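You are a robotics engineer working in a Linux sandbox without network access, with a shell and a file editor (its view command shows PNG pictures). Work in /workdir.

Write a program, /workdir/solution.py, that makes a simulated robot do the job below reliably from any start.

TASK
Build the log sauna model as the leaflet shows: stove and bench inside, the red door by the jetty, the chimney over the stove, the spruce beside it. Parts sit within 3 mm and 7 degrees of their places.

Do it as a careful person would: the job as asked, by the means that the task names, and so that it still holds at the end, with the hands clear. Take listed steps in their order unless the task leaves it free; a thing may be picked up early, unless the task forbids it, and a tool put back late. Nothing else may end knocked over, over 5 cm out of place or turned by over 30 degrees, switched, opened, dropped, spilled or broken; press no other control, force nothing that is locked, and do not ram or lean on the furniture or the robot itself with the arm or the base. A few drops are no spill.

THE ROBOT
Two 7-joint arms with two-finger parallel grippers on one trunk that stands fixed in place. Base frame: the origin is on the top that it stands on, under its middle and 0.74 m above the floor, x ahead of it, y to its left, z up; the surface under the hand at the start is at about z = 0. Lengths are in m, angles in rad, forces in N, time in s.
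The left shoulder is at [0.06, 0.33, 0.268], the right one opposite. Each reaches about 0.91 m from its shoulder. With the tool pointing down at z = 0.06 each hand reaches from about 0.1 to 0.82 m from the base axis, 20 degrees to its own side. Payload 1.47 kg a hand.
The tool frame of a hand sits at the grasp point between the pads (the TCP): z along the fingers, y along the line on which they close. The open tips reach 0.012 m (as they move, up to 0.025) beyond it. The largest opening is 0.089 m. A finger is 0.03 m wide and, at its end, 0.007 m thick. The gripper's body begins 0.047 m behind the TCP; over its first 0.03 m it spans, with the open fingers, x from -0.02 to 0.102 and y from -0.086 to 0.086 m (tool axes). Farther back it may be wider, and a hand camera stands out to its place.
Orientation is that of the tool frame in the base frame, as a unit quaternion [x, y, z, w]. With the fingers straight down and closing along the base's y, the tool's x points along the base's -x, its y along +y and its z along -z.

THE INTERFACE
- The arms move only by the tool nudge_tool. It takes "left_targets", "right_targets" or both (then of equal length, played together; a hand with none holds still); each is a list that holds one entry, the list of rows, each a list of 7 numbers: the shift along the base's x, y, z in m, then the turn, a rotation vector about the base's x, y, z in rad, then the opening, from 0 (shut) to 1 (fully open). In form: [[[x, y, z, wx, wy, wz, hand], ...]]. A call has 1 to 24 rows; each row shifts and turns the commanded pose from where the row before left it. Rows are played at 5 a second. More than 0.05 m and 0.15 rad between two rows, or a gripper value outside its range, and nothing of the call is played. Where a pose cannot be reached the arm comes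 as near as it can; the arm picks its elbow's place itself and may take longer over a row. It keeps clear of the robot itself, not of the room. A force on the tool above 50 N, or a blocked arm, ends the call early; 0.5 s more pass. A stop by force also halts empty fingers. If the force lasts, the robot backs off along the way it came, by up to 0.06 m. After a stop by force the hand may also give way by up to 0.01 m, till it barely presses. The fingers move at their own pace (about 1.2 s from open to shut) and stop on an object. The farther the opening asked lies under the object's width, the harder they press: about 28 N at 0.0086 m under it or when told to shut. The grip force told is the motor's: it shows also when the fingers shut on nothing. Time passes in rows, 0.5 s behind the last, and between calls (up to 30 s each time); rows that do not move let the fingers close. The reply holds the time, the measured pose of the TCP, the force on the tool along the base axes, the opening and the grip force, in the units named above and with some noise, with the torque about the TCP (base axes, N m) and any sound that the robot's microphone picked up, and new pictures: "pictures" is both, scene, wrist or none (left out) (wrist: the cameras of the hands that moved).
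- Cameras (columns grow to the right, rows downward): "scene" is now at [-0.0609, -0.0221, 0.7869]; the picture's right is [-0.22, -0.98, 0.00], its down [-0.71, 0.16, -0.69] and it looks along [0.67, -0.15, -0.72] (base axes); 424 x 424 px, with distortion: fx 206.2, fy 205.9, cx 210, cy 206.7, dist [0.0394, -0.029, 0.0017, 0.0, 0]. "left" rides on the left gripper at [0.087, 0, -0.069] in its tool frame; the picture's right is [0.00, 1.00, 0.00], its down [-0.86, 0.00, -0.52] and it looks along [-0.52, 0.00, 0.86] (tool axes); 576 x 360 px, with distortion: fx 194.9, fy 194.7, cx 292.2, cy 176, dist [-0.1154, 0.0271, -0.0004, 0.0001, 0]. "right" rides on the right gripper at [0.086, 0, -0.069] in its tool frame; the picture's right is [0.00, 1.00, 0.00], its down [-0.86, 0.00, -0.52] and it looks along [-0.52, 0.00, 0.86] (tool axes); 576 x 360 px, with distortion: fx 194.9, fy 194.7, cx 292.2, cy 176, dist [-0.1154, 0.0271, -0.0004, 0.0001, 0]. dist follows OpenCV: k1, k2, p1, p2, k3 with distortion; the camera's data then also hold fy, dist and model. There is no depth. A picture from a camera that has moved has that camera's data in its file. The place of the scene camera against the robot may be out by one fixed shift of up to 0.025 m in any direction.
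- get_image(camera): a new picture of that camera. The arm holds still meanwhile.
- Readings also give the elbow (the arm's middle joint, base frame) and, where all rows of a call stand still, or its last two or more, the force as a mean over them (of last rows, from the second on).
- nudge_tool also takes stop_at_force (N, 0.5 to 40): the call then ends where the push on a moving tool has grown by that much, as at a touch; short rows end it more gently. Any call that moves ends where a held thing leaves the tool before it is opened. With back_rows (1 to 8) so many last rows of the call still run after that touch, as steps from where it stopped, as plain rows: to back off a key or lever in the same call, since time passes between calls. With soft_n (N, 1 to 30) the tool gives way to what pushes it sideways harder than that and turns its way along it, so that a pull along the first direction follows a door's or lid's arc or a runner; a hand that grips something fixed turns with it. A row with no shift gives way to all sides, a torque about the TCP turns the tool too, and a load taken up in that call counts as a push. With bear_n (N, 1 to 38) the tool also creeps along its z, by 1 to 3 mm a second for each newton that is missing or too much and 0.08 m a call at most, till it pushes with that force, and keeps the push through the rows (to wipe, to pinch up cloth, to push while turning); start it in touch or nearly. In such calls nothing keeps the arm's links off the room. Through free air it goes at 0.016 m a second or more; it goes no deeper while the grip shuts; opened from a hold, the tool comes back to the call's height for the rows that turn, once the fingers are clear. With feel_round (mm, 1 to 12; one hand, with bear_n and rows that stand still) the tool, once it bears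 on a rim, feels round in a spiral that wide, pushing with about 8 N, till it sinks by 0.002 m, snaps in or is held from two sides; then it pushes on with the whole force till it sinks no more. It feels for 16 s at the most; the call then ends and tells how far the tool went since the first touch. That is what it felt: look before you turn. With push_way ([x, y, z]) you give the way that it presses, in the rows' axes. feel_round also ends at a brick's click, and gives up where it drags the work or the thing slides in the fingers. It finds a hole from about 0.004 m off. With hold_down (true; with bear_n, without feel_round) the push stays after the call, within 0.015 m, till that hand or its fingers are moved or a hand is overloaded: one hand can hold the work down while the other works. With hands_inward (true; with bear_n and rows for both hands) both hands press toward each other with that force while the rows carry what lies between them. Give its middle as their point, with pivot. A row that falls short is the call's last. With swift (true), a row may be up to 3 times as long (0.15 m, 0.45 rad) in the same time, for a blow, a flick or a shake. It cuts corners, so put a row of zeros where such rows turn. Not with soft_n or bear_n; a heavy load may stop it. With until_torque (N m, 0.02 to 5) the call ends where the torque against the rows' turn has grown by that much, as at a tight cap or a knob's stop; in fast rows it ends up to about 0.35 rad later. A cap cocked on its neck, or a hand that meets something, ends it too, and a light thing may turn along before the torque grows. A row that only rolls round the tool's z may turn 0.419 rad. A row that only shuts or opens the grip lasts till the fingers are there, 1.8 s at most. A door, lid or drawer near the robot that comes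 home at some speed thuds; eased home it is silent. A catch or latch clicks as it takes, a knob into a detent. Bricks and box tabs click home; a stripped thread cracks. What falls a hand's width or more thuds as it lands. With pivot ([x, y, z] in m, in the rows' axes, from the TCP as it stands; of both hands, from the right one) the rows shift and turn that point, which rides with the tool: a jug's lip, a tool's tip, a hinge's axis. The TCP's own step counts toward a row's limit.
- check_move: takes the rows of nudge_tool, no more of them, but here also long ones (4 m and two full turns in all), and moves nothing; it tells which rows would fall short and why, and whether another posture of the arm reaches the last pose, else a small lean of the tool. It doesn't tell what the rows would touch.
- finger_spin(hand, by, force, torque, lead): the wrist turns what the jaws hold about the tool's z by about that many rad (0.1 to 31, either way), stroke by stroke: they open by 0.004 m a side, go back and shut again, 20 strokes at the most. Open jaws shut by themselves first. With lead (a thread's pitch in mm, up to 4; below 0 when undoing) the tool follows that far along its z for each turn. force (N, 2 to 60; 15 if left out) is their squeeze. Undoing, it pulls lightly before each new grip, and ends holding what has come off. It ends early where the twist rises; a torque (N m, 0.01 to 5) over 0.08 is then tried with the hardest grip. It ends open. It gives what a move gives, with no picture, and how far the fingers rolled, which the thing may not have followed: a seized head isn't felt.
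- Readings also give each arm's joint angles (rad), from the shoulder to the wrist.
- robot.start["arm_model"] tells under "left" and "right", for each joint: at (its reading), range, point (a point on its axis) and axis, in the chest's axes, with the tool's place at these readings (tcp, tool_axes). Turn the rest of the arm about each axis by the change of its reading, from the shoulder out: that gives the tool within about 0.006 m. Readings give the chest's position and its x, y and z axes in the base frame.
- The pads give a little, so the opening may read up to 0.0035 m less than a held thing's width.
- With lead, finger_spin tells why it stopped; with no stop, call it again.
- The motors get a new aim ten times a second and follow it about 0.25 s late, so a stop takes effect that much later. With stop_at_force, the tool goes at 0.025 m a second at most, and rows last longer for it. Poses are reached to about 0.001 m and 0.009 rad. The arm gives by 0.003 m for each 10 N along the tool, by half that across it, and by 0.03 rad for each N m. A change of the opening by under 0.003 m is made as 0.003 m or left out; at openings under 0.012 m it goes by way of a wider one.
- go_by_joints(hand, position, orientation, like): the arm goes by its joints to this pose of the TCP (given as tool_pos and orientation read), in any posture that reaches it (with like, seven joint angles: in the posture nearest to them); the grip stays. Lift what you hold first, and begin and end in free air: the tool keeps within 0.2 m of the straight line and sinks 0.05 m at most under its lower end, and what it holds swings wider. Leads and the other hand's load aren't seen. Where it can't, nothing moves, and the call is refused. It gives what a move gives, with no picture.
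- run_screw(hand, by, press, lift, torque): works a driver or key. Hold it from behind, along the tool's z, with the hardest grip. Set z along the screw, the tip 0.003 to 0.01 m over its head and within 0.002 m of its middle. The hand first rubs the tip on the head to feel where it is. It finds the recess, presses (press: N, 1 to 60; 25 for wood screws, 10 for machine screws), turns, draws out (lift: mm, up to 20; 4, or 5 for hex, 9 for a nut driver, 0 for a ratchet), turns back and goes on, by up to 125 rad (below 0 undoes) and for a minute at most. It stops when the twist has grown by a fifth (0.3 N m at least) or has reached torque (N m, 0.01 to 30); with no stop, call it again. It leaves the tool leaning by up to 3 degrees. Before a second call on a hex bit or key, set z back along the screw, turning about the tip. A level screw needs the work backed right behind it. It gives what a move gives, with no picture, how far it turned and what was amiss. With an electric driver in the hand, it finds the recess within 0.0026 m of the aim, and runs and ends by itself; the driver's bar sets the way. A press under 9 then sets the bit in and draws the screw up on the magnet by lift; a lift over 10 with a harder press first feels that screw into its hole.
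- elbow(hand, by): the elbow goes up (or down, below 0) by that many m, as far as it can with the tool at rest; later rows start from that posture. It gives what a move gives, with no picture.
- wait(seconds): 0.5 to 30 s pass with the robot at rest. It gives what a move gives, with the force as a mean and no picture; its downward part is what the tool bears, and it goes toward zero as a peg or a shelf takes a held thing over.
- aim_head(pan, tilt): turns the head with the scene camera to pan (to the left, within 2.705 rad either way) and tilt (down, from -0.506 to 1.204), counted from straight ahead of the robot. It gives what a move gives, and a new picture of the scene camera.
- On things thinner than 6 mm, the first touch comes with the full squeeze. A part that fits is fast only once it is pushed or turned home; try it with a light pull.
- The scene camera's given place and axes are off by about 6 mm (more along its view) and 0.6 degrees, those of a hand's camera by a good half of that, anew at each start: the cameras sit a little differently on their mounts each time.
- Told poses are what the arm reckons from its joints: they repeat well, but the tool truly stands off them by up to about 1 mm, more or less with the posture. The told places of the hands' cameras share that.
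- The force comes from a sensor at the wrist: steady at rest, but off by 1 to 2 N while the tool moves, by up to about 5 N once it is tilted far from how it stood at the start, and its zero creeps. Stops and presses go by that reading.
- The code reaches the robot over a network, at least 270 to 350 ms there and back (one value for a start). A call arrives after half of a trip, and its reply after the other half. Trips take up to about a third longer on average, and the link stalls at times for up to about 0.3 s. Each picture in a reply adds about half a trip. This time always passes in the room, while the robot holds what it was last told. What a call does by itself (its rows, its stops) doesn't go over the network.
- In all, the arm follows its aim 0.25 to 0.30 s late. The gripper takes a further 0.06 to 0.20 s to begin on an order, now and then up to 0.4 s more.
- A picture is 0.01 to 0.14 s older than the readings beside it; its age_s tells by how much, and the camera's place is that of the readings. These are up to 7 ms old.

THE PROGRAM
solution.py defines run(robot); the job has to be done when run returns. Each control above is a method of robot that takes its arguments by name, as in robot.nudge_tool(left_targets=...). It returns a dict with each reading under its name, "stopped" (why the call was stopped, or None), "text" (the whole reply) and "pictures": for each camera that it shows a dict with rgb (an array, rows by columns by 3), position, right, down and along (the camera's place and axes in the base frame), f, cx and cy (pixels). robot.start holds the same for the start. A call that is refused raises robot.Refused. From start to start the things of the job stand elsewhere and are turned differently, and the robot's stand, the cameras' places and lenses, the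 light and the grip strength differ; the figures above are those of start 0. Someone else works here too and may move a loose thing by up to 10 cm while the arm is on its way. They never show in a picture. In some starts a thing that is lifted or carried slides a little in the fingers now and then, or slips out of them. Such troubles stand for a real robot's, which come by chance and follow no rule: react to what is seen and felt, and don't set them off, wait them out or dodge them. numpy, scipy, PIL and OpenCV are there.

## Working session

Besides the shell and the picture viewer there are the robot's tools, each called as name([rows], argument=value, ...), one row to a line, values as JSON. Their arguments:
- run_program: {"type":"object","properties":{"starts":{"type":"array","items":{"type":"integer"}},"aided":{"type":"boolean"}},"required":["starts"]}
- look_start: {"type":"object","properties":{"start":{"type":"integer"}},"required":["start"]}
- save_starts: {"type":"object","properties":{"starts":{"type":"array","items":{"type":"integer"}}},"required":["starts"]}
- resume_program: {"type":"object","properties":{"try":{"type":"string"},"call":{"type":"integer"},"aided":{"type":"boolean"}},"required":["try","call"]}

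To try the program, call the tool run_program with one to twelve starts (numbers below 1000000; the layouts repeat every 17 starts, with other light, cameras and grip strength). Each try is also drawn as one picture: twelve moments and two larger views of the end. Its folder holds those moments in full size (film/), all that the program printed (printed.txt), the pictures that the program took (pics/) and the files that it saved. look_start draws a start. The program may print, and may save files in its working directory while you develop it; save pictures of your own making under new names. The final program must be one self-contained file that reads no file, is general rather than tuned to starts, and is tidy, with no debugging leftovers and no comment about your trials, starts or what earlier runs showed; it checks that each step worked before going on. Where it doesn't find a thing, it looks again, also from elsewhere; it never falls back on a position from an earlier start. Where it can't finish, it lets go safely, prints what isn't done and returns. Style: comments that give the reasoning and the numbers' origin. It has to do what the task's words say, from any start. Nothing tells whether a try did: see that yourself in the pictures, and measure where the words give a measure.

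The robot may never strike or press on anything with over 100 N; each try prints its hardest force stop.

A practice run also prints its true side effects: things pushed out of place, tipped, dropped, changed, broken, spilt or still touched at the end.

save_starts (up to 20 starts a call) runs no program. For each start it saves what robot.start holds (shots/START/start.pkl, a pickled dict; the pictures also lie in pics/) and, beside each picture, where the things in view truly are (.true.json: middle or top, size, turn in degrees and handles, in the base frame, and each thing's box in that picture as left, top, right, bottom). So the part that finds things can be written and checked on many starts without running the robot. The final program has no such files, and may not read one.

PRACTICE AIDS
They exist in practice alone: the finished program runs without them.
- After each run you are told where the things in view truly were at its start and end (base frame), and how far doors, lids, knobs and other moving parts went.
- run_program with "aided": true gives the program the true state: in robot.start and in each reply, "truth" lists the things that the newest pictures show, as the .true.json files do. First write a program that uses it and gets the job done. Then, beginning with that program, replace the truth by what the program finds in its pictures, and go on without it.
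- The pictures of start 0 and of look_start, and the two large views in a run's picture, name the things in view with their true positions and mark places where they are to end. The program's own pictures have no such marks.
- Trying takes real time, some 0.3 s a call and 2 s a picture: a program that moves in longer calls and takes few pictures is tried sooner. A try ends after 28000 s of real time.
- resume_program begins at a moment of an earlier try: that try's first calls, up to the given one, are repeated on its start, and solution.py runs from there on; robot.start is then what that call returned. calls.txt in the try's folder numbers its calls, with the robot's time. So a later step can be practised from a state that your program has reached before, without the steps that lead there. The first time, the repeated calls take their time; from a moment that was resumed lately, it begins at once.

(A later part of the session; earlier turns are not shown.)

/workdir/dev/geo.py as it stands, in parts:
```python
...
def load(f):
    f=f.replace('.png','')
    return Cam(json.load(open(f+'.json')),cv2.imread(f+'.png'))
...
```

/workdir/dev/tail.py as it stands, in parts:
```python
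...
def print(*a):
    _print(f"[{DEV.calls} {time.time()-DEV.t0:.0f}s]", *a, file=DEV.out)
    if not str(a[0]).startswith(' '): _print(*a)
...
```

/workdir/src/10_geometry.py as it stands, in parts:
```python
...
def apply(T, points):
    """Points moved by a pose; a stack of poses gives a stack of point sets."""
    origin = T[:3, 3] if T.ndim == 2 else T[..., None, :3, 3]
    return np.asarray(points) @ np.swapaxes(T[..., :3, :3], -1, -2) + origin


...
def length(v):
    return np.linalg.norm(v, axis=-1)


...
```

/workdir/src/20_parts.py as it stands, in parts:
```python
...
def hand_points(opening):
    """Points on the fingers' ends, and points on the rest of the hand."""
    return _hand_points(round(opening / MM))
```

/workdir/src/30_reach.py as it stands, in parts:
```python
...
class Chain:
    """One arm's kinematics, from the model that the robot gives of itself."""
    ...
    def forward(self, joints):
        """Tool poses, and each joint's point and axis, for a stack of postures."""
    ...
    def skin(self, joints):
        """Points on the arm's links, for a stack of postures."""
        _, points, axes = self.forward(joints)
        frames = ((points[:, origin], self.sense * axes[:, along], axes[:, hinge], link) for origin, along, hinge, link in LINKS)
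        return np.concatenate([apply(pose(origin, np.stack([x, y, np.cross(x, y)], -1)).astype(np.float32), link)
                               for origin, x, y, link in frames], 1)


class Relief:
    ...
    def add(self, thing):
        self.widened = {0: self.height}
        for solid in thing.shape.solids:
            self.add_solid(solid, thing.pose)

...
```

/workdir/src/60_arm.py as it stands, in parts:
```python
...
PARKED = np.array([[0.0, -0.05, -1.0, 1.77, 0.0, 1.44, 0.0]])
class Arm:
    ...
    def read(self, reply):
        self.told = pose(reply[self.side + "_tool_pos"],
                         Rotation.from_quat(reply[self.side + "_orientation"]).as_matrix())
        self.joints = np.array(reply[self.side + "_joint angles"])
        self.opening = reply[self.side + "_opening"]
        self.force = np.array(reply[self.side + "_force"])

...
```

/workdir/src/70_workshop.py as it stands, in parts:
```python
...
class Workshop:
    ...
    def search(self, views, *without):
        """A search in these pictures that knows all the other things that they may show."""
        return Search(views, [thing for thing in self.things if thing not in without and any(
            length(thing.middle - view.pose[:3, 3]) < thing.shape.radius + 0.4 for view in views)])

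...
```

```bash
cd /workdir && cat src/55_plan.py
```

```text
# ---------------------------------------------------------------------------
# Grips, and chains of them that take a part from where it lies to its place
# ---------------------------------------------------------------------------

# Ways to come at a part or to leave it: the play of each jaw and the room outside it (mm), and a cost.
JAW_PLAYS = ((7, 4, 0.0), (4, 3, 0.6), (2.5, 2, 1.5), (1.5, 1, 4.0))
HANDOVER_PLAY = 6 * MM
LEAFLET_OFF = pose(-0.07 * Z)       # from the grip on the leaflet to where the hand is clear of it
HOVER = 0.045           # the hand stops this far above a grip or a place, to look
# Costs count a slant of 40 degrees as 1. On that scale:
REGRIP_COST, HANDOVER_COST, LEAFLET_COST = 6.0, 12.0, 8.0


class Grips(SimpleNamespace):
    """A table of grips on a part: the tool's pose in the part's frame, the width between the jaws,
    a cost, and a number shared by the grips that come from one direction to one stretch of the part."""

    def __getitem__(self, chosen):
        return Grips(**{name: column[chosen] for name, column in vars(self).items()})

    def best_by_direction(self, costs, count):
        order = np.lexsort((costs, self.direction))
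        rank = np.arange(len(order)) - np.searchsorted(self.direction[order], self.direction[order])
        return order[(rank < count) & np.isfinite(costs[order])]


@functools.cache
def all_grips(kind):
    shape, rows = kind.shape, []
    steps = np.arange(-shape.radius, shape.radius, MM)
    for number, axis in enumerate(kind.grip_axes):
        start = -Z if abs(axis[2]) < 0.5 else X
        cells = shape.middle + np.reshape(steps[:, None, None] * start + steps[:, None] * np.cross(axis, start), (-1, 3))
        enter, leave = shape.crossings(cells, np.tile(axis, (len(cells), 1)))
        hit = enter < leave
        near, far = np.where(hit, enter, np.inf).min(1), np.where(hit, leave, -np.inf).max(1)
        cells, near, far = cells[hit.any(1)] - shape.middle, near[hit.any(1)], far[hit.any(1)]
        for step in range(24):
            way = turn(*axis * step * 15 * DEG) @ start
            side = np.cross(axis, way)
            x, z = cells @ side, cells @ way
            for aside in np.arange(-4, 5) * (10 * MM if np.ptp(x) > 0.06 else 5 * MM):
                lane, wider_lane = np.abs(x - aside) < 16 * MM, np.abs(x - aside) < 18 * MM
                for tip in (z[lane].min() + np.array([6, 9, 12, 16, 21, 28, 36, 45]) * MM if lane.any() else ()):
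                    between, about = lane & (z < tip), wider_lane & (z < tip + 2 * MM)
                    low, high = near[between].min(), far[between].max()
                    # The jaws must meet faces or ridges. On a slope they would squeeze the part out.
                    if max(low - near[about].min(), far[about].max() - high) > 0.4 * MM or tip > z[lane].max() + 3 * MM:
                        continue
                    touched = between & (z > tip - 38 * MM) & (near < low + 0.6 * MM) & (far > high - 0.6 * MM)
                    if touched.sum() < 12 or high - low > 0.06:
                        continue
                    lever = length(cells[touched].mean(0) * [1, 1, 0.5])
                    cost = 30 / np.sqrt(touched.sum() + 20) + (lever / 0.03) ** 2 + abs(aside) / 0.05
                    tcp = shape.middle + aside * side + (low + high) / 2 * axis + (tip - fingertip(high - low)) * way
                    stretch = 1 + np.sign(aside) * (abs(aside) > 0.025)
                    rows += [(pose(tcp, np.transpose([flip * side, flip * axis, way])), high - low, cost,
                              int(150 * number + 6 * step + 2 * stretch + (flip > 0))) for flip in (1, -1)]
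    return Grips(**dict(zip(("tool", "width", "cost", "direction"), map(np.array, zip(*rows)))))


@functools.lru_cache(maxsize=40)
def own_relief(kind, up):
    """The part alone, with this direction of it upward and its middle at the origin, and its pose there."""
    place = pose(rotation=turn_onto(up, UP)) @ pose(-kind.shape.middle)
    return Relief([Thing(kind, place)], around((0, 0), 0.14), floor=-1.0), place


def room_for_hand(kind, grips, place, relief):
    """For grips on a part in this pose: the cost of the widest play that the
    surroundings and the part itself leave the jaws (inf: none), and that play."""
    own, own_place = own_relief(kind, tuple(place[2, :3].round(2)))
    costs, plays = np.full(len(grips.tool), np.inf), np.zeros(len(grips.tool))
    tools, own_tools = ((T @ grips.tool).astype(np.float32) for T in (place, own_place))
    widths = np.round(grips.width / MM) * MM
    # Slanted by more than 70 degrees, the hand's body meets the table before the fingers get anywhere.
    worth_trying = tools[:, 2, 2] < -np.cos(70 * DEG)
    for width in np.unique(widths[worth_trying]):
        for play, room, cost in JAW_PLAYS:
            left = np.flatnonzero(worth_trying & (widths == width) & np.isinf(costs))
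            opening = width + 2 * play * MM
            pads, rest = hand_points(opening)
            # The tips come forward as the jaws close.
            over_ground = 2 * MM + max(fingertip(width) - fingertip(opening), 0)
            for frames, ground, points, margin, least in (
                    (tools, relief, pads, room, over_ground), (own_tools, own, pads, int(play > 3), 0),
                    (tools, relief, rest, room + 3, 5 * MM), (own_tools, own, rest, 3, 2 * MM)):
                left = left[ground.headroom(apply(frames[left], points), margin) > least]
            costs[left], plays[left] = cost, play * MM
    return costs, plays


def posture_costs(chain, tools, relief):
    """How awkward it is for an arm to come down onto these poses (inf: it cannot)."""
    costs = np.full(len(tools), np.inf)
    near = np.flatnonzero(length(apply(tools, [[0, 0, -0.22]])[:, 0] - chain.shoulder) < 0.78)
    if len(near):
        joints, reaches = chain.solve(tools[near])
        near, joints = near[reaches], joints[reaches]
    if len(near):
        above, reaches = chain.solve(shifted(tools[near], HOVER * UP), joints)
        clear = relief.arm_headroom(chain, joints)
        to_ends = np.minimum(joints - chain.low, chain.high - joints)
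        slant = np.arccos(np.clip(-tools[near, 2, 2], -1, 1))
        cost = ((slant / (40 * DEG)) ** 2 + (np.maximum(1 - to_ends / 0.3, 0) ** 2).sum(1)
                + np.maximum(1 - clear / 0.02, 0) * 3 + np.maximum(np.abs(above - joints).max(1) - 0.25, 0) * 5)
        costs[near] = np.where(reaches & (clear > 0), cost, np.inf)
    return costs


def access_costs(kind, grips, places, relief, arms):
    """What it costs to take a part from each pose, or to leave it there: by pose, arm and grip."""
    costs = np.full((len(places), len(arms), len(grips.tool)), np.inf, np.float32)
    room = np.array([room_for_hand(kind, grips, place, relief)[0] for place in places]).reshape(costs.shape[::2])
    where, which = np.nonzero(np.isfinite(room))
    for k, arm in enumerate(arms):
        for some in np.array_split(np.arange(len(where)), len(where) // 2000 + 1):
            i, j = where[some], which[some]
            costs[i, k, j] = room[i, j] + arm.reluctance + posture_costs(arm.chain, places[i] @ grips.tool[j], relief)
    return costs


def cheapest(costs):
    return np.unravel_index(costs.argmin(), costs.shape)


def resting_poses(kind, relief, arms):
    """Poses in which a part may be set down on the way: on roomy, flat spots within easy reach."""
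    pitch = 4 * MM
    spots = np.dstack(np.meshgrid(np.arange(0.25, 0.85, pitch), np.arange(-1.0, 0.9, pitch)))
    ground = relief.under(spots, 2)
    flat = (cv2.dilate(ground, None) - cv2.erode(ground, None) < MM) & (np.abs(ground - TRAY_HEIGHT / 2) < 6 * MM)
    room = cv2.distanceTransform(flat.astype(np.uint8), cv2.DIST_L2, 5) * pitch
    # The arms are most agile about 0.52 m from their shoulders.
    strains = [np.abs(length(spots - arm.chain.shoulder[:2]) - 0.52) for arm in arms]
    poses = []
    for strain in strains + [np.max(strains, 0)]:
        best = cheapest(np.where(room > 0.025, 0.3 * strain - np.minimum(room, 0.08), np.inf))
        room[length(spots - spots[best]) < 0.05] = 0
        for down in kind.downs:
            poses.extend(kind.resting(down, *spots[best], np.arange(12) * 30 * DEG, ground[best]))
    points = apply(np.array(poses), kind.shape.skin(8 * MM))
    level = relief.under(points, 7).max(1) - relief.under(points).min(1) < MM
    return np.array(poses)[level]


def room_between_hands(first, second):
    """How near two hands with these grips get to each other, as the one comes and the other goes."""
    room = np.inf
    for holder, mover in ((first, second), (second, first)):
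        points = np.vstack(hand_points(mover.width + 2 * HANDOVER_PLAY))[::3]
        points = np.vstack([points - back * Z for back in (0, 0.015, 0.03)])
        room = min(room, hand_shape(holder.width).depths(apply(inverse(holder.tool) @ mover.tool, points)).min())
    return room


def meeting_pose(arms, grips, relief):
    """The part's pose in the air in which two arms hold it best with these grips, and its cost."""
    random = np.random.default_rng(0)
    places = pose(random.uniform([0.42, -0.15, 0.2], [0.6, 0.15, 0.3], (4000, 3)), Rotation.random(4000, 0).as_matrix())
    tools = [places @ grip.tool for grip in grips]
    # Each hand comes from its own side and rather from above.
    inward = (tools[0] - tools[1])[:, :3, 2] @ unit(arms[1].chain.shoulder - arms[0].chain.shoulder)
    fit = (inward > 0.9) & (np.maximum(tools[0][:, 2, 2], tools[1][:, 2, 2]) < -0.2)
    costs = np.where(fit, 0, np.inf)
    for arm, tool, grip in zip(arms, tools, grips):
        for back in (0, 0.1):
            fit = np.isfinite(costs)
            stand = tool[fit] @ pose(-back * Z)
            room = relief.headroom(apply(stand, hand_points(grip.width)[1]), 20)
            costs[fit] += np.where(room > 0.03, posture_costs(arm.chain, stand, relief) / 2, np.inf)
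    return places[costs.argmin()], costs.min()


class Move(SimpleNamespace):
    """The next move of a part: an arm takes it (in this frame, one of its symmetries) with a grip,
    perhaps hands it over, and sets it down in a pose, which is final or not. The cost is that of the whole way."""
    handover = drag = None


def plan_direct(part, grips, goals, to_goals, relief, arms):
    totals = access_costs(part.kind, grips, part.pose[None], relief, arms) + grips.cost + to_goals
    goal, arm, grip = best = cheapest(totals)
    return Move(cost=totals[best], part=part, frame=np.eye(4), arm=arms[arm], grip=grips[grip],
                place=goals[goal], final=True)


def plan_detour(part, grips, goals, to_goals, relief, arms):
    """The best way with up to three stops, or with a handover, to turn the part over or to change arms."""
    kind = part.kind
    from_here = access_costs(kind, grips, part.pose @ kind.symmetries, relief, arms)
    chosen = np.unique(np.concatenate([grips.best_by_direction(grips.cost + costs, 2)
                                       for costs in (0, *from_here.min(0), *to_goals.min(0))]))
    grips, from_here = grips[chosen], from_here[..., chosen]
    rests = resting_poses(kind, relief, arms)
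    places = np.concatenate([goals, rests])
    access = np.concatenate([to_goals[..., chosen], access_costs(kind, grips, rests, relief, arms)])
    # Backward from the goal: the cost of finishing from each pose, and from each grip.
    from_place = np.where(np.arange(len(places)) < len(goals), 0, np.inf)
    for _ in range(4):
        onward = access + from_place[:, None, None]
        from_place[len(goals):] = REGRIP_COST + (access + grips.cost + onward.min(0)).min((1, 2))[len(goals):]
    taking, finishing = from_here.min(0) + grips.cost, onward.min(0)

    def move(cost, first, last):
        place = onward[:, last[0], last[1]].argmin()
        return Move(cost=cost, part=part, frame=kind.symmetries[from_here[:, first[0], first[1]].argmin()],
                    arm=arms[first[0]], grip=grips[first[1]], place=places[place], final=place < len(goals))

    best = move((taking + finishing).min(), *[cheapest(taking + finishing)] * 2)
    # The hands' bodies need the two grips to come from well apart.
    apart = grips.tool[:, :3, 2] @ grips.tool[:, :3, 2].T < np.cos(75 * DEG)
    for giver, taker in itertools.permutations(range(2)):
        totals = np.where(apart, HANDOVER_COST + taking[giver][:, None] + grips.cost + finishing[taker], np.inf)
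        for first, second in zip(*np.unravel_index(np.argsort(totals, None)[:1500], totals.shape)):
            if totals[first, second] > best.cost - 1.5 or np.isinf(totals[first, second]):
                break
            room = room_between_hands(grips[first], grips[second])
            total = totals[first, second] + (max(0.015 - room, 0) / 0.005) ** 2
            if room > 4 * MM and total < best.cost - 1.5:
                meeting, cost = meeting_pose((arms[giver], arms[taker]), (grips[first], grips[second]), relief)
                if total + cost / 2 < best.cost:
                    best = move(total + cost / 2, (giver, first), (taker, second))
                    best.handover = SimpleNamespace(arm=arms[taker], grip=grips[second], place=meeting)
    return best


def pressing_pose(part, places, relief, arms):
    """The cost, the arm and the tool's pose (in the part's frame) for a shut hand to press on
    the part's top, near its centre of weight, and to stay on it through these poses of the part."""
    alone, centre = Relief([part]), apply(part.pose, part.shape.balance)
    spots = centre + MM * np.array([(0, 0, 0)] + [(*p, 0) for r in (5, 9) for p in circle(r, 8)])
    spots[:, 2] = alone.under(spots)
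    spots = spots[spots[:, 2] > spots[:, 2].max() - MM]
    spot, yaw, pitch = (grid.ravel() for grid in np.meshgrid(
        np.arange(len(spots)), np.arange(24) * 15 * DEG, np.arange(-6, 7) * 10 * DEG))
    # A slanted hand bears on an edge of its tips.
    tools = hand_pose(spots[spot], yaw, pitch) @ pose(np.outer(np.sign(pitch), 0.016 * X) - fingertip(0) * Z)
    tools, choices = inverse(part.pose) @ tools, []
    for arm in arms:
        costs = arm.reluctance + length((spots[spot] - centre)[:, :2]) / (5 * MM)
        for place in places:
            left = np.flatnonzero(np.isfinite(costs))
            pads, rest = (apply(place @ tools[left], points) for points in hand_points(0))
            clear = (relief.headroom(pads, 3) > 2 * MM) & (relief.headroom(rest, 6) > 6 * MM)
            costs[left] += np.where(clear, posture_costs(arm.chain, place @ tools[left], relief), np.inf) / len(places)
        choices.append((costs.min(), arm, tools[costs.argmin()]))
    return min(choices, key=lambda choice: choice[0])


def plan_drag(part, relief, arms):
    """A way over level ground to where the jaws can get at a part that lies hemmed in or too far out."""
    kind, middle = part.kind, pose(part.middle)
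    steps = np.stack(np.meshgrid(np.arange(-25, 26), np.arange(-25, 26), np.arange(-7, 8), indexing="ij"), -1)
    twists = np.zeros((steps[..., 0].size, 6))
    twists[:, [0, 1, 5]] = steps.reshape(-1, 3) * [8 * MM, 8 * MM, 9 * DEG]
    places = (twisted(middle, twists) @ inverse(middle) @ part.pose).reshape(*steps.shape[:3], 4, 4)
    # The part may brush past things: its outline is taken 3 mm smaller. Its middle has to stay borne.
    points = part.shape.skin(8 * MM)
    points = points - 3 * MM * np.sign(points - part.shape.middle) * (np.abs(points - part.shape.middle) > 3 * MM)
    ground = relief.under(part.middle[None])[0]
    free = np.array([relief.under(apply(row, points)).max(-1) < ground + 5 * MM for row in places])
    free &= relief.under(apply(places, 0.7 * (points[::10] - part.shape.middle) + part.shape.middle)).min(-1) > ground - MM
    here = (steps == 0).all(-1)
    distance = np.where(here, 0, np.inf)
    for _ in range(45):
        distance = np.where(free | here, np.minimum(distance, minimum_filter(distance, 3) + 1), np.inf)
    cells = np.random.default_rng(0).permutation(np.argwhere(np.isfinite(distance)))[:150]
    grips = all_grips(kind)
    grips = grips[np.isfinite(room_for_hand(kind, grips, part.pose, Relief([], floor=ground))[0])]
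    grips = grips[grips.best_by_direction(grips.cost, 3)]
    access = access_costs(kind, grips, places[tuple(cells.T)], relief, arms).min(1) + grips.cost
    # The place is to allow several good grips, not just one.
    costs = np.sort(access, 1)[:, :8].mean(1) + 0.15 * distance[tuple(cells.T)]
    for k in np.argsort(costs)[:min(np.isfinite(costs).sum(), 20)]:
        way = [cells[k]]
        while distance[tuple(way[0])]:
            before = np.argwhere((np.abs(steps - steps[tuple(way[0])]).max(-1) == 1) & (distance < distance[tuple(way[0])]))
            way.insert(0, before[length(steps[tuple(before.T)]).argmin()])
        way = places[tuple(np.transpose(way))]
        cost, arm, tool = pressing_pose(part, way[np.linspace(0, len(way) - 1, 4).astype(int)], relief, arms)
        if np.isfinite(cost):
            return Move(cost=cost + costs[k], part=part, arm=arm, drag=SimpleNamespace(tool=tool, way=way))
    return Move(cost=np.inf)


def plan(parts, goal, relief_without, arms, whim=0.0):
    """The next move that brings one of these like parts to the goal at the least cost (inf: there is none).
    The grips' costs are changed at random by up to whim, so that a grip that has failed gives way to another."""
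    kind = parts[0].kind
    goals, grips = goal @ kind.symmetries, all_grips(kind)[:]
    grips.cost = grips.cost + np.random.default_rng(int(10 * whim)).uniform(0, whim, 2000)[grips.direction]
    to_goals = access_costs(kind, grips, goals, relief_without(*parts), arms)
    best = Move(cost=np.inf)
    for planner, good_enough in ((plan_direct, 4.0), (plan_detour, 4.0 + REGRIP_COST)):
        for part in parts:
            if best.cost > good_enough + whim:
                best = min(best, planner(part, grips, goals, to_goals, relief_without(part), arms), key=lambda m: m.cost)
    return best


def way_aside(leaflet):
    """Poses that take the leaflet out from under the right upper arm, which cannot sink past its top edge to
    reach far things. It is swung back about its left end, away from the parts, and pushed along its length."""
    end = pose(apply(leaflet.pose, [0, 0.211, 0]))
    swung = pose(end[:3, 3], turn(z=-10 * DEG)) @ pose([0, -0.211, 0])
    # With its left end at y = -0.525 it is clear of that arm and still within the left arm's reach.
    return np.array([leaflet.pose, swung, swung @ pose([0, min(-0.525 - end[1, 3], 0), 0])])


def leaflet_grip(way, relief, arm):
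    """The cost and the tool's pose (in the leaflet's frame) for holding its left edge through these poses.
    A steeper hand than these would bring the wrist too near the right shoulder."""
    up_slope, dip, roll = (grid.ravel() for grid in np.meshgrid((0.08, 0.11, 0.14), (0.15, 0.3, 0.45), (0, np.pi)))
    level = np.transpose([Z, X, Y]) * [1, -1, -1]
    tools = LEAFLET_FACE @ pose(np.outer(up_slope, Z) + [-0.002, 0.211, 0], turn(x=dip) @ level @ turn(z=roll))
    costs, joints = 0, None
    for stands in (way[0] @ tools @ LEAFLET_OFF, *(way[:, None] @ tools), way[-1] @ tools @ LEAFLET_OFF):
        joints, reaches = arm.chain.solve(stands, joints)
        clear = relief.headroom(apply(stands, np.vstack(hand_points(0.05))), 6) > 0.01
        # A wrist that stands straight cannot follow rows in all directions.
        costs = costs + np.where(reaches & clear & (relief.arm_headroom(arm.chain, joints) > 0.01),
                                 0.3 / np.abs(joints[:, 5]) - dip, np.inf)
    return costs.min(), tools[costs.argmin()]
```

```bash
cd /workdir && cat dev/tail.py dev/t10.py dev/lg.sh dev/jobs.py | cut -c1-220; grep -n "def \|^class \|^[A-Z_]* =" src/40_camera.py src/50_search.py | cut -c1-170
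```

```text
# ---- dev tail ----
import pickle, time, traceback, sys
np.set_printoptions(precision=3, suppress=True, linewidth=170)
def show(t): return f"{t.kind.name} {np.round(t.middle*1000).astype(int).tolist()} yaw {np.arctan2(t.pose[1,0],t.pose[0,0])/DEG:.0f} tilt {np.arccos(np.clip(t.pose[2,2],-1,1))/DEG:.0f} s{t.support:.2f}"
DEV = SimpleNamespace(calls=0, t0=time.time(), job=None, looks=0, reply=None, out=open('log.txt', 'w', buffering=1))
_print = print
def print(*a):
    _print(f"[{DEV.calls} {time.time()-DEV.t0:.0f}s]", *a, file=DEV.out)
    if not str(a[0]).startswith(' '): _print(*a)
def _wrap(cls, name, before=None, after=None):
    old = getattr(cls, name)
    def new(self, *a, **k):
        if before: before(self, *a, **k)
        r = old(self, *a, **k)
        if after: after(self, r, *a, **k)
        return r
    setattr(cls, name, new)
def _state(j):
    f = lambda t: dict(vars(t), kind=t.kind.name, corners=t.shape.corners if t.kind.name in ('table', 'obstacle') else None)
    return dict(plinth=j.plinth and f(j.plinth), **{n: [f(t) for t in getattr(j, n)] for n in ('fixtures', 'loose', 'built', 'unseen')},
                flags={k: v for k, v in vars(j).items() if isinstance(v, (int, bool, np.ndarray))},
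                arms=[dict({k: v for k, v in vars(a).items() if k not in ('robot', 'chain', 'camera', 'load')}, load=a.load and f(a.load), correction=a.camera.correction, white=a.camera.white) for a in j.arms])
class _Over(BaseException): pass
_read = Arm.read
def _readw(arm, r):
    _read(arm, r)
    if DEV.job and r is not arm.robot.start:
        DEV.calls += 1; DEV.reply = r
        print(f"      . {arm.side[0]} {sys._getframe(2).f_code.co_name}/{sys._getframe(3).f_code.co_name} t{r['clock']:.0f}", (arm.told[:3, 3] * 1000).round(1), f"o{arm.opening*1000:.1f}", arm.force, (r['stopped'] or '')
        if time.time() - DEV.t0 > LIMIT: raise _Over
Arm.read = _readw
def _looked(arm, view):
    r = DEV.reply; DEV.looks += 1
    pickle.dump(dict(call=DEV.calls, side=arm.side, pic=r['pictures'][arm.side], opening=arm.opening, truth=r.get('truth'), state=_state(DEV.job), by=sys._getframe(2).f_code.co_name), open(f'look{DEV.calls:04d}.pkl', 'wb
_wrap(Arm, 'look', after=_looked)
def _checkpoint(j, step):
    pickle.dump(_state(j), open(f'state{DEV.calls:04d}.pkl', 'wb')); print(' == step', step, KIT[step].name, j.troubles)
_wrap(Builder, 'advance', before=_checkpoint)
_wrap(Builder, 'survey', after=lambda j, r: [print('    ', show(t), round(t.redness or 0, 2)) for t in j.things])
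_wrap(Builder, 'note', after=lambda j, r, part, views: j.surveyed and print('   note', sys._getframe(2).f_code.co_name, show(part)))
_wrap(Builder, 'examine', before=lambda j, part, *a: print('   examine', show(part)))
_wrap(Builder, 'find_near', before=lambda j, kind, point, *a: print('   find_near', kind.name, (point * 1000).round()))
_wrap(Builder, 'sweep', before=lambda j: print('   sweep; missing', len(j.missing()), [k.name for k in j.missing()][:3]))
_wrap(Builder, 'calibrate', before=lambda j, a: setattr(DEV, 'cal', a.calibrated), after=lambda j, r, a: DEV.cal or print('   calibrated', a.side, twist_between(np.eye(4), a.camera.correction) * 1000, show(j.plinth)))
def _conf(j, part, views): DEV.before = part.pose
_wrap(Builder, 'confirm', before=_conf, after=lambda j, r, part, views: print('   confirm', r, show(part), (twist_between(DEV.before, part.pose) * 1000).round(1), round(part.redness or 0, 2)))
_sl = lambda T: round(np.arccos(np.clip(-T[2, 2], -1, 1)) / DEG)
_wrap(Builder, 'take', before=lambda j, m: print('   take', m.arm.side, show(m.part), f'cost {m.cost:.1f} final {m.final} handover {bool(m.handover)} slant', [_sl(m.part.pose @ m.frame @ m.grip.tool), _sl(m.place @ (m.ha
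_wrap(Builder, 'drag', before=lambda j, m: print('   drag', m.arm.side, show(m.part), _sl(m.part.pose @ m.drag.tool), 'to', show(Thing(m.part.kind, m.drag.way[-1]))))
_wrap(Builder, 'unload', before=lambda j, a, *r: print('   unload', a.side, a.load.kind.name, a.empty, a.load.astray))
_wrap(Builder, 'find_leaflet', after=lambda j, r: print('   leaflet', show(j.leaflet)))
_wrap(Builder, 'slide_leaflet', before=lambda j, w: print('   slide_leaflet to', show(Thing(LEAFLET, w[-1]))))
_wrap(Arm, 'way_to', after=lambda a, r, *x: print('      way', a.side[0], a.joints.round(2), r[1][-1].round(2)))
def _restore(j, d):
    kinds = {k.name: k for k in globals().values() if isinstance(k, Kind)}
    def f(x):
        k = kinds.get(x['kind']) or Kind(x['kind'], Shape([Solid(x['corners'] / MM, 'white')]), [], [-Z])
        t = Thing(k, x['pose']); vars(t).update({a: b for a, b in x.items() if a not in ('kind', 'corners')}); return t
    j.plinth = d['plinth'] and f(d['plinth']); vars(j).update(d['flags'])
    for n in ('fixtures', 'loose', 'built', 'unseen'): setattr(j, n, [f(x) for x in d[n]])
    j.leaflet = next((t for t in j.fixtures if t.kind is LEAFLET), None)
    for a, x in zip(j.arms, d['arms']):
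        vars(a).update({k: v for k, v in x.items() if k not in ('load', 'correction', 'white')})
        a.load = x['load'] and f(x['load']); a.camera.correction, a.camera.white = x['correction'], x['white']
LIMIT, _run, _Builder = 5000, run, Builder
def run(robot):
    import os, resource
    start = robot.start
    def made(robot):
        if start['clock'] > 0:
            d, n = open('/workdir/dev/resume.txt').read().split(); DEV.calls = int(n)
            robot.start = pickle.load(open(f'/workdir/runs/{d}/start.pkl', 'rb'))
        pickle.dump(robot.start, open('start.pkl', 'wb')); j = _Builder(robot)
        if start['clock'] > 0: _restore(j, pickle.load(open(f'/workdir/runs/{d}/state{int(n):04d}.pkl', 'rb')))
        DEV.job = j
        return j
    globals()['Builder'] = made
    try:
        if os.path.exists('/workdir/dev/hook.py'): exec(open('/workdir/dev/hook.py').read(), globals())
        _run(robot)
    except (Exception, _Over):
        print(traceback.format_exc()[-700:])
    pickle.dump(_state(DEV.job), open('final.pkl', 'wb'))
    print('end: built', len(DEV.job.built), f'{time.time()-DEV.t0:.0f}s cpu {time.process_time():.0f}s rss {resource.getrusage(0).ru_maxrss // 1000}')
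exec(open('/workdir/dev/load.py').read())
KINDS={k.name:k for k in list(NAMES.values())+[LEAFLET,*TRAYS]}
def world(s):
    th,c=pickle.load(open(f'/workdir/dev/world{s}.pkl','rb'))
    table=Thing(Kind("table", Shape([Solid(c/MM,'white')]), [], [-Z]), np.eye(4))
    out=[]
    for n,p,su in th:
        t=Thing(KINDS[n],p); t.support=su; out.append(t)
    return table,out
if __name__=='__main__':
  for s in map(int,sys.argv[1:]):
    st,cams,vs,P=balanced(s); tb,th=world(s); y=P.middle[1]
    S=Search(vs,[tb]+[t for t in th if t.kind is not STOVE]); t0=time.time()
    f=S.find([STOVE],((0.29,0.76),(y-0.6,y+0.48)))
    tr=[(t['centre'],t['yaw'],t['tilt']) for t in st['truth'] if 'stove' in t['name']]
    print(s,[(round(t.support,2),show(t)) for t in f],tr,round(time.time()-t0),flush=True)
    pickle.dump(([(t.kind.name,t.pose,getattr(t,'support',1)) for t in S.known if t is not tb],tb.shape.corners),open(f'/workdir/dev/world{s}.pkl','wb'))
#!/bin/sh
# lg.sh RUN FROM TO [all]: log lines between call numbers
awk -v a=$2 -v b=$3 -v all=$4 '{n=substr($1,2)+0; if(n>=a && n<=b && (all!="" || $3!=".")) print}' /workdir/runs/$1/log.txt | sed 's/\] */] /; s/  */ /g; s/ [0-9]*s\]/]/' | cut -c1-${W:-150}
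__name__='x'
exec(open('/workdir/dev/t10.py').read())
def job(s):
    st,cams,vs,P=balanced(s); tb,th=world(s); r=_R(); r.start=st
    j=Builder(r); j.fixtures=[tb]+[t for t in th if t.kind in (LEAFLET,*TRAYS)]; j.plinth=th[0]; j.loose=[t for t in th if t.kind.is_part]; j.unseen=[]; j.leaflet=[t for t in j.fixtures if t.kind is LEAFLET][0]
    for a in j.arms: a.calibrated=True
    return j
src/40_camera.py:7:COLOURS = {
src/40_camera.py:18:class Camera:
src/40_camera.py:21:    def __init__(self, picture):
src/40_camera.py:29:    def balance(self, view):
src/40_camera.py:35:    def project(self, points):
src/40_camera.py:46:    def rays(self):
src/40_camera.py:54:    def past_the_hand(self, opening_mm, correction):
src/40_camera.py:67:class View:
src/40_camera.py:70:    def __init__(self, camera, picture, opening):
src/40_camera.py:79:    def pose(self):
src/40_camera.py:82:    def project(self, points):
src/40_camera.py:86:    def read(self, image, pixels, layer=0):
src/40_camera.py:93:    def likeness(self, colour):
src/40_camera.py:104:    def edge_nearness(self):
src/40_camera.py:118:    def open_pixels(self):
src/50_search.py:5:def painted(view, thing):
src/50_search.py:23:def coloured(view, thing):
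src/50_search.py:33:def grown(mask, pixels):
src/50_search.py:37:def ends_first(distances):
src/50_search.py:43:def probes(kind, side):
src/50_search.py:45:    def sample(points, count):
src/50_search.py:74:def grid_pitch(kind):
src/50_search.py:78:def around(point, reach):
src/50_search.py:85:class Search:
src/50_search.py:88:    def __init__(self, views, known=()):
src/50_search.py:94:    def add(self, thing):
src/50_search.py:106:    def share(self, points, colour):
src/50_search.py:123:    def colour_match(self, kind, side, places, thinned=1):
src/50_search.py:129:    def grid(self, kind, side, area):
src/50_search.py:147:    def guesses(self, kind, side, area, count):
src/50_search.py:149:        def match(places):
src/50_search.py:173:    def variants(self, kind, place):
src/50_search.py:185:    def nearest_views(self, thing, count=5):
src/50_search.py:191:    def colour_support(self, thing):
src/50_search.py:204:    def afloat(self, part):
src/50_search.py:211:    def support(self, thing):
src/50_search.py:220:    def candidates(self, kind, area, tries):
src/50_search.py:228:    def bettered(self, thing, support):
src/50_search.py:244:    def find(self, wanted, area, least=LEAST_SUPPORT):
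src/50_search.py:270:    def find_table(self, middle):
```

```bash
cd /workdir && cat src/40_camera.py | sed -n 1,121p; sed -n 1,36p src/50_search.py; sed -n 80,105p src/50_search.py; sed -n 173,270p src/50_search.py; grep -n "^def \|^class " dev/load.py | cut -c1-200
```

```text
# ---------------------------------------------------------------------------
# Pictures
# ---------------------------------------------------------------------------

# Colours as measured on the parts against the table's white: ln(red / green), ln(green / blue) and the
# mean ln of the three, then their spreads. Shade changes the last one most.
COLOURS = {
    "wood": ((0.27, 0.4, -0.8), (0.08, 0.11, 0.55)), "pale": ((0.14, 0.23, -0.2), (0.05, 0.07, 0.35)),
    "brick": ((0.56, 0.2, -1.2), (0.15, 0.12, 0.4)), "red": ((0.5, 0.0, -1.0), (0.15, 0.1, 0.4)),
    "grass": ((-0.18, 0.4, -0.7), (0.07, 0.12, 0.4)), "fir": ((-0.28, 0.25, -1.15), (0.1, 0.1, 0.35)),
    "water": ((-0.31, -0.17, -0.3), (0.1, 0.07, 0.3)), "slate": ((0.0, -0.04, -1.25), (0.05, 0.05, 0.23)),
    "iron": ((0.0, -0.01, -1.35), (0.06, 0.06, 0.28)), "stone": ((0.02, 0.01, -0.28), (0.04, 0.04, 0.16)),
    "bark": ((0.3, 0.3, -1.2), (0.2, 0.2, 0.5)), "glass": ((0.1, 0.15, -0.7), (0.2, 0.3, 0.6)),
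    "white": ((0.01, 0.02, -0.05), (0.04, 0.05, 0.2)),
}


class Camera:
    """A hand camera's lens, and how it truly sits on its mount (found by calibration)."""

    def __init__(self, picture):
        self.height, self.width = picture["rgb"].shape[:2]
        self.focal = np.array([picture["f"], picture["fy"]])
        self.centre = np.array([picture["cx"], picture["cy"]])
        self.distortion = np.array(picture["dist"], float)
        self.correction = np.eye(4)
        self.white = None

    def balance(self, view):
        """Take the white from a wide picture of the table, which is the brightest large thing in it."""
        pixels = view.rgb[view.open_pixels]
        least = pixels.min(1)
        self.white = np.median(pixels[least > np.percentile(least, 75)], 0)

    def project(self, points):
        """Pixels of points in the camera's frame; what lies beside or behind it lands off the picture."""
        k1, k2, p1, p2, _ = self.distortion.tolist()
        (fx, fy), (cx, cy) = self.focal.tolist(), self.centre.tolist()
        depth = np.maximum(points[..., 2], 1e-4)
        x, y = (points[..., 0] / depth).clip(-2.5, 2.5), (points[..., 1] / depth).clip(-2.5, 2.5)
        r2 = x * x + y * y
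        scale = 1 + r2 * (k1 + k2 * r2) + 2 * p1 * y + 2 * p2 * x
        return np.stack([(x * scale + p2 * r2) * fx + cx, (y * scale + p1 * r2) * fy + cy], -1)

    def rays(self):
        """The line of sight of every pixel."""
        pixels = np.stack(np.meshgrid(np.arange(self.width), np.arange(self.height)), -1).astype(float)
        matrix = np.c_[np.diag([*self.focal, 0])[:, :2], [*self.centre, 1]]
        flat = cv2.undistortPointsIter(pixels.reshape(-1, 1, 2), matrix, self.distortion, None, None, (3, 40, 1e-4))
        return unit(np.dstack([flat.reshape(pixels.shape), np.ones(pixels.shape[:2])]))

    def past_the_hand(self, opening_mm, correction):
        """The pixels that look past the hand itself, less a rim of 3 pixels."""
        eye = inverse(CAMERA_MOUNT @ np.frombuffer(correction).reshape(4, 4))
        hand = np.zeros((self.height, self.width), np.uint8)
        for solid in hand_shape(opening_mm * MM).solids:
            points = apply(eye, solid.corners)
            if solid.colour in ("pad", "finger"):
                cv2.fillConvexPoly(hand, cv2.convexHull(np.rint(self.project(points)).astype(np.int32)), 1)
        # The front edge of the gripper's body cuts off the foot of the picture.
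        hand[int(self.project(apply(eye, [0.026, 0, -0.046]))[1]):] = 1
        return cv2.erode(1 - hand, np.ones((7, 7)), borderValue=0) > 0


class View:
    """One picture of a hand camera."""

    def __init__(self, camera, picture, opening):
        self.camera, self.opening = camera, opening
        self.rgb = picture["rgb"].astype(np.float32)
        axes = np.transpose([picture["right"], picture["down"], picture["along"]])
        self.told = pose(picture["position"], Rotation.from_matrix(axes).as_matrix())
        # The camera's told place agrees with the pictures better than the tool's told place does.
        self.tool = self.told @ inverse(CAMERA_MOUNT)

    @property
    def pose(self):
        return self.told @ self.camera.correction

    def project(self, points):
        back = inverse(self.pose).astype(points.dtype)
        return self.camera.project(apply(back, points.reshape(-1, 3)).reshape(points.shape))

    def read(self, image, pixels, layer=0):
        """An image's values at the nearest pixels; beyond the picture, those of its border."""
        column = (pixels[..., 0] + 0.5).clip(0, self.camera.width - 1).astype(int)
        row = (pixels[..., 1] + 0.5).clip(0, self.camera.height - 1).astype(int)
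        return image.ravel()[(layer * self.camera.height + row) * self.camera.width + column]

    @functools.lru_cache(maxsize=60)
    def likeness(self, colour):
        """How like that colour each pixel is: near 1 within one spread, a half at two.
        Of the colours that are not listed it is only known that they are not white."""
        if colour not in COLOURS:
            return 1 - self.likeness("white")
        red, green, blue = cv2.split(np.log(cv2.GaussianBlur(self.rgb, (0, 0), 0.6) / self.camera.white + 0.03))
        measures = red - green, green - blue, (red + green + blue) / 3
        off = sum(((measure - usual) / spread) ** 2 for measure, usual, spread in zip(measures, *COLOURS[colour]))
        return 1 / (1 + (off / 4) ** 2)

    def edge_nearness(self):
        """For eight directions: 255 on the picture's edges that run that way, fading over 4 pixels."""
        smooth = cv2.GaussianBlur(np.log(self.rgb + 12), (0, 0), 0.9)
        slopes = np.stack([cv2.Sobel(smooth, -1, 1, 0), cv2.Sobel(smooth, -1, 0, 1)], -1)
        slope = np.take_along_axis(slopes, length(slopes).argmax(2)[..., None, None], 2)[:, :, 0]
        on_edge = cv2.Canny(*cv2.split((100 * slope).astype(np.int16)), 15, 30, L2gradient=True) > 0
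        maps = []
        for angle in np.arange(8) * np.pi / 8:
            along = np.abs(unit(slope) @ [np.cos(angle), np.sin(angle)]) < np.sin(20 * DEG)
            away = cv2.distanceTransform(1 - (on_edge & along).astype(np.uint8), cv2.DIST_L2, 3)
            maps.append(255 * np.maximum(1 - away / 4, 0))
        return np.array(maps, np.uint8)

    @property
    def open_pixels(self):
        return self.camera.past_the_hand(round(self.opening / MM), self.camera.correction.round(4).tobytes())


# ---------------------------------------------------------------------------
# Finding things: by colour first, then by edges
# ---------------------------------------------------------------------------

def painted(view, thing):
    """The number of the thing's solid that shows at each pixel (-1: none)."""
    place = thing.seen_from(view)
    numbers, depths = np.full(view.rgb.shape[:2], -1), np.full(view.rgb.shape[:2], np.inf)
    for number, solid in enumerate(thing.shape.solids):
        corners = apply(place, solid.corners)
        # The lens bends long edges, so the window is taken round points along them.
        pixels = view.camera.project(np.linspace(corners[:, None], corners[None], 5).reshape(-1, 3))
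        (u0, v0), (u1, v1) = np.maximum([pixels.min(0) - 2, pixels.max(0) + 3], 0).astype(int)
        window = np.s_[v0:v1, u0:u1]
        planes = solid.planes @ inverse(place)
        rate = view.camera.rays[window] @ planes[:, :3].T + 1e-12
        enter = np.where(rate < 0, -planes[:, 3] / rate, 0).max(2)
        hit = (enter < np.where(rate > 0, -planes[:, 3] / rate, np.inf).min(2)) & (enter < depths[window])
        numbers[window][hit], depths[window][hit] = number, enter[hit]
    return numbers


def coloured(view, thing):
    """The pixels within the thing's outline, and how like its colour there each of them is."""
    numbers = painted(view, thing)
    likeness = np.zeros(numbers.shape)
    for colour in set(thing.shape.colours):
        where = np.isin(numbers, np.flatnonzero(thing.shape.colours == colour))
        likeness[where] = view.likeness(colour)[where]
    return numbers >= 0, likeness


def grown(mask, pixels):
    return cv2.dilate(mask.astype(np.uint8), None, iterations=pixels) > 0




LEAST_SUPPORT, GOOD_SUPPORT = 0.1, 0.55


class Search:
    """Looks for things in some pictures. Pixels that known things account for are left out."""

    def __init__(self, views, known=()):
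        self.views, self.known, self.relief = views, [], Relief([])
        self.free = {view: view.open_pixels.copy() for view in views}
        for thing in known:
            self.add(thing)

    def add(self, thing):
        self.known.append(thing)
        self.relief.add(thing)
        for view in self.views if thing.kind not in TRAYS else ():
            if thing.kind.name == "table":
                outline = painted(view, thing) < 0
            else:
                outline, likeness = coloured(view, thing)
                self.free[view] &= ~grown(likeness > 0.2, 1) | (thing.kind is LEAFLET)
            # Shadows, the floor beyond the table and some of the leaflet's print are as dark as the stove.
            self.free[view] &= ~(grown(outline, 5) & (view.likeness("slate") + view.likeness("iron") > 0.2))

    def variants(self, kind, place):
        """Poses that colours hardly tell from this one: end for end, and leaning on what lies under it."""
        places, middle = [place], pose(kind.shape.middle)
        if kind.is_part and len(kind.symmetries) != 4:
            places.append(twisted(place @ middle, [0, 0, 0, 0, 0, np.pi]) @ inverse(middle))
        if kind.is_part and np.ptp(self.relief.under(apply(place, kind.shape.corners))) > 3 * MM:
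            for flat, pivot in itertools.product(list(places), (X, -X, Y, -Y)):
                leaning = self.relief.let_down(kind.shape, flat, 0.1 * kind.shape.radius * pivot)
                if min(gap(leaning, other)[1] for other in places) > 2 * DEG:
                    places.append(leaning)
        return places

    def nearest_views(self, thing, count=5):
        points = apply(thing.pose, thing.shape.edges.point[::20])
        worth = np.array([(view.read(view.open_pixels, view.project(points)) / length(points - view.pose[:3, 3]) ** 2).sum()
                          for view in self.views])
        return [self.views[k] for k in np.argsort(-worth)[:count] if worth[k] > 0.15 * worth.max()]

    def colour_support(self, thing):
        """How well its colours fill the thing's outline, less a part of how much they spill over it."""
        sums = np.zeros((2, 2))
        for view in self.nearest_views(thing):
            (outline, likeness), free = coloured(view, thing), self.free[view]
            zones = ((outline & view.open_pixels, np.where(free, likeness, 0.3)),
                     (free & grown(outline, 3) & ~grown(outline, 1), view.likeness(probes(thing.kind, 0)[1])))
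            for k, (zone, values) in enumerate(zones):
                weights = ends_first(length(np.argwhere(zone)[:, ::-1] - view.project(thing.middle)))
                sums[k] += weights @ values[zone], weights.sum()
        inside, outside = sums[:, 0] / (sums[:, 1] + 1e-9)
        return inside - 0.6 * outside

    def afloat(self, part):
        """How far a part is above what it should rest on (below 0: sunk into it), with 1.5 mm of doubt sideways."""
        points = apply(part.pose, part.shape.skin(4 * MM))
        grounds = np.array([self.relief.under(points + (*aside, 0)) for aside in circle(1.5 * MM * np.sqrt(2), 4)])
        least, most = (np.percentile(points[:, 2] - ground, 1) for ground in (grounds.max(0), grounds.min(0)))
        return np.clip(0, least, most)

    def support(self, thing):
        """Fit the thing to the edges, and tell how well edges and colours then speak for it (up to 1)."""
        doubts = {thing: doubt(5, 1, 0.3, 5) if thing.kind.is_part else doubt(8, 0.001, 0.001, 3)}
        reaches = (9, 7, 5, 4, 3, 2, 1.5, 1.5)[0 if thing.shape.radius > 0.1 else 2:]
        edges = refine(doubts, self.nearest_views(thing), self.known, reaches=reaches)[thing]
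        if thing.kind.is_part:
            edges /= 1 + (self.afloat(thing) / (4 * MM)) ** 4
        return edges * self.colour_support(thing) if edges > 0.15 else 0.0

    def candidates(self, kind, area, tries):
        """Things fitted to the edges from the best guesses on each side, with their support."""
        guesses = [guess for side in range(len(kind.downs)) for guess in self.guesses(kind, side, area, tries)]
        least = max(match for match, _ in guesses) - 0.35
        things = [Thing(kind, variant) for match, place in guesses if match >= least
                  for variant in self.variants(kind, place)]
        return {thing: self.support(thing) for thing in things}

    def bettered(self, thing, support):
        """The best of a doubtful fit and of fits begun near it, on all sides, with its support."""
        supports, random = {thing: support}, np.random.default_rng(0)
        if support < GOOD_SUPPORT and thing.shape.radius < 0.1:
            supports |= self.candidates(thing.kind, around(thing.middle, 10 * MM), 3 if len(thing.kind.downs) < 4 else 1)
        middle, size = pose(thing.shape.middle), thing.shape.high - thing.shape.low
        for _ in range(int(support < GOOD_SUPPORT) + int(support < 0.7)):
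            best = max(supports, key=supports.get)
            shifts = random.normal(size=(4, 3)) * (MM + np.minimum(size / 15, 8 * MM)) @ best.pose[:3, :3].T * [1, 1, 0]
            turns = np.outer(random.normal(size=4), UP) * 6 * MM / thing.shape.radius
            places = twisted(best.pose @ middle, np.c_[shifts, turns]) @ inverse(middle)
            if thing.kind.is_part:
                places[::2] = [self.relief.let_down(thing.shape, place, 0) for place in places[::2]]
            supports |= {other: self.support(other) for other in (Thing(thing.kind, place) for place in places)}
        return max(supports.items(), key=lambda item: item[1])

    def find(self, wanted, area, least=LEAST_SUPPORT):
        """Things of the kinds that are listed, within the area ((x from, to), (y from, to)). The best
        supported one is taken first, since a part of a log or a gable looks much like another part."""
        found, wanted = [], list(wanted)
        for _ in range(len(wanted)):
            # Each round sees more clearly, with more of the pictures accounted for.
            supports = {}
            for kind in dict.fromkeys(wanted):
                supports |= self.candidates(kind, area, wanted.count(kind) + 3)
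            ranked = sorted(supports.items(), key=lambda item: -item[1])
            good = [item for item in ranked if item[1] > GOOD_SUPPORT]
            if not good:
                good = [max((self.bettered(*item) for item in ranked[:2]), key=lambda item: item[1])]
            if good[0][1] < least:
                break
            for thing, support in good:
                if thing.kind in wanted and all(other.shape.depths(apply(inverse(other.pose), thing.middle)).min() > 5 * MM
                                                for other in found):
                    thing, thing.support = self.bettered(thing, support) if support > GOOD_SUPPORT else (thing, support)
                    found.append(thing)
                    wanted.remove(thing.kind)
                    self.add(thing)
            if not wanted:
                break
        return found

    def find_table(self, middle):
4:def tile(ims,out,W=1900):
17:def data(s,run='010'):
24:def overlay(v,things,sc=2,roi=None,gain=1.2,only=None):
35:def tw(T): return twist_between(np.eye(4),T)*1000
37:def calibrated(s):
52:def true_things(st):
59:def balanced(s):
65:def show(t): return f"{t.kind.name} {np.round(t.middle*1000).astype(int).tolist()} yaw {np.arctan2(t.pose[1,0],t.pose[0,0])/DEG:.0f} tilt {np.arccos(np.clip(t.pose[2,2],-1,1))/DEG:.0f}"
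66:class _R: pass
67:def restore(run,state):
80:def looks(run,lo,hi=None):
87:def crop(v,c,r=40,sc=4,things=(),gain=1.4):
```

```bash
cd /workdir && for r in 019_start22 019_start29 019_start33; do echo $r; grep -h "Trying again" runs/$r/log.txt | sed 's/^\[[0-9]* [0-9]*s\] //' | cut -c1-330 | sort | uniq -c | sort -rn | head -9; done; sed -n 67,100p dev/load.py | cut -c1-200
```

```text
019_start22
     16 Trying again, since the robot refused a move: it found no way there; nothing moved.
      4 Trying again, since the long log did not show where it had been seen.
      3 Trying again, since the long log does not go down into its place.
      1 Trying again, since the stove did not show where it had been seen.
      1 Trying again, since the roof has slipped out of the fingers.
019_start29
     13 Trying again, since the robot refused a move: it found no way there; nothing moved.
      5 Trying again, since stopped in row 16 (left hand): the arm was blocked (arm near the other arm); the commanded pose is now the measured one.
      2 Trying again, since the stove did not show where it had been seen.
      2 Trying again, since the spruce does not go down into its place.
      1 Trying again, since there is no room for the hand as it holds the stove now.
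      1 Trying again, since the short log did not show where it had been seen.
      1 Trying again, since the roof did not show where it had been seen.
      1 Trying again, since stopped in row 23 (left hand): the arm was blocked (arm near the other arm); the commanded pose is now the measured one.
019_start33
      4 Trying again, since the robot refused a move: it found no way there; nothing moved.
      4 Trying again, since no spruce is to be seen.
      3 Trying again, since the long log did not show where it had been seen.
      2 Trying again, since there is no clear way for the arm.
      2 Trying again, since the spruce sits in the fingers in no way that can be made out.
      2 Trying again, since the long log does not go down into its place.
      1 Trying again, since the spruce has slipped out of the fingers.
      1 Trying again, since the spruce does not go down into its place.
      1 Trying again, since the spruce did not show where it had been seen.
def restore(run,state):
    r=_R(); r.start=pickle.load(open(f'/workdir/runs/{run}/start.pkl','rb')); j=Builder(r)
    kinds={k.name:k for k in globals().values() if isinstance(k,Kind)}
    def f(x):
        k=kinds.get(x['kind']) or Kind(x['kind'],Shape([Solid(x['corners']/MM,'white')]),[],[-Z])
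        t=Thing(k,x['pose']); vars(t).update({a:b for a,b in x.items() if a not in('kind','corners')}); return t
    d=state if isinstance(state,dict) else pickle.load(open(f'/workdir/runs/{run}/state{state:04d}.pkl','rb'))
    j.plinth=d['plinth'] and f(d['plinth']); vars(j).update(d.get('flags',{}))
    for n in ('fixtures','loose','built','unseen'): setattr(j,n,[f(x) for x in d[n]])
    for a,x in zip(j.arms,d['arms']):
        vars(a).update({k:v for k,v in x.items() if k not in('load','correction','white')})
        a.load=x['load'] and f(x['load']); a.camera.correction,a.camera.white=x['correction'],x['white']
    return j
def looks(run,lo,hi=None):
    """(job state at the last look, views)"""
    L=[pickle.load(open(f,'rb')) for f in sorted(glob.glob(f'/workdir/runs/{run}/look*.pkl')) if lo<=int(f[-8:-4])<=(hi or lo)]
    j=restore(run,L[-1]['state']); V=[]
    for l in L:
        v=View(getattr(j,l['side']).camera,l['pic'],l['opening']); v.call,v.truth,v.by=l['call'],l['truth'],l['by']; V.append(v)
    return j,V
def crop(v,c,r=40,sc=4,things=(),gain=1.4):
    u=v.project(np.array(c,float)).astype(int); lo=np.clip(u-r,0,[576-2*r,360-2*r])
    return overlay(v,list(things),sc,(*lo,*(lo+2*r)),gain)
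```

```bash
cd /workdir && cat > dev/t9.py <<'E'
__name__='x'; exec(open('/workdir/dev/t10.py').read())
import re
from scipy.spatial import cKDTree
rows=[]
for run in ('019_start22','019_start29','019_start33'):
    st=pickle.load(open(f'runs/{run}/start.pkl','rb')); ch={'r':Chain(st,'right'),'l':Chain(st,'left')}
    L=open(f'runs/{run}/log.txt').read().split('\n')
    for i,l in enumerate(L):
        m=re.search(r'way ([rl]) \[(.*?)\] \[(.*?)\]',l)
        if not m: continue
        s=m[1]; q0,q1=(np.array(x.split(),float) for x in (m[2],m[3]))
        bad=''
        for k in range(i+1,min(i+8,len(L))):
            if ' way ' in L[k]: break
            if 'refused' in L[k]: bad='REF'; break
            if 'blocked' in L[k]: bad='BLK'; break
        o=ch['l' if s=='r' else 'r']; c=ch[s]
        def pts(c,q): 
            return np.vstack([c.skin(q[None])[0],apply(c.forward(q[None])[0][0],np.vstack(hand_points(0.08)))])
        P=pts(c,q1); O=pts(o,PARKED[0])
        base=length(P[:,:2]-o.shoulder[:2])[P[:,2]<0.35].min() if (P[:,2]<0.35).any() else 1
        rows.append((bad,run[-2:],l.split()[0],s,q1,cKDTree(O).query(P)[0].min(),length(P[:,:2]-[-0.06,0]).min(),base,P[P[:,0].argmin()]))
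seen=set()
def pr(r):
    k=(r[0],r[3],tuple(r[4].round(1)))
    if k in seen: return
    seen.add(k); print(r[0],r[1],r[2],r[3],r[4].round(2),'other %.3f mast %.3f base %.3f'%r[5:8])
for r in rows:
    if r[0]: pr(r)
print('--- nearest OK')
for k in (5,6,7):
    for r in sorted([r for r in rows if not r[0]],key=lambda r:r[k])[:5]: pr(r)
E
python3 dev/t9.py
```

```text
BLK 29 [800 l [ 0.92  0.89  0.7   1.63  0.24 -0.43  1.83] other 0.004 mast 0.153 base 0.071
BLK 29 [840 l [ 0.9   0.89  0.7   1.63  0.19 -0.43  1.86] other 0.004 mast 0.160 base 0.075
BLK 29 [870 l [ 0.91  0.95  0.7   1.62  0.16 -0.47  1.86] other 0.005 mast 0.161 base 0.073
--- nearest OK
 29 [901 l [ 0.91  0.89  0.7   1.63  0.23 -0.43  1.83] other 0.003 mast 0.157 base 0.072
 29 [830 l [ 0.9   0.89  0.7   1.63  0.19 -0.43  1.86] other 0.004 mast 0.160 base 0.075
 29 [111 l [ 0.7   0.36  0.7   2.4   0.23 -0.76  2.22] other 0.050 mast 0.093 base 0.134
 22 [982 r [ 1.52  0.3   0.    1.88 -1.09  1.24  2.09] other 0.029 mast 0.098 base 0.101
 33 [1211 l [ 0.74  0.68  0.7   1.6  -1.34  0.24 -2.38] other 0.015 mast 0.190 base 0.068
 29 [810 l [ 0.92  0.95  0.7   1.62  0.18 -0.47  1.84] other 0.005 mast 0.158 base 0.070
 22 [1088 r [ 1.51  0.38  0.    1.9  -1.12  1.19  2.18] other 0.028 mast 0.104 base 0.071
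```

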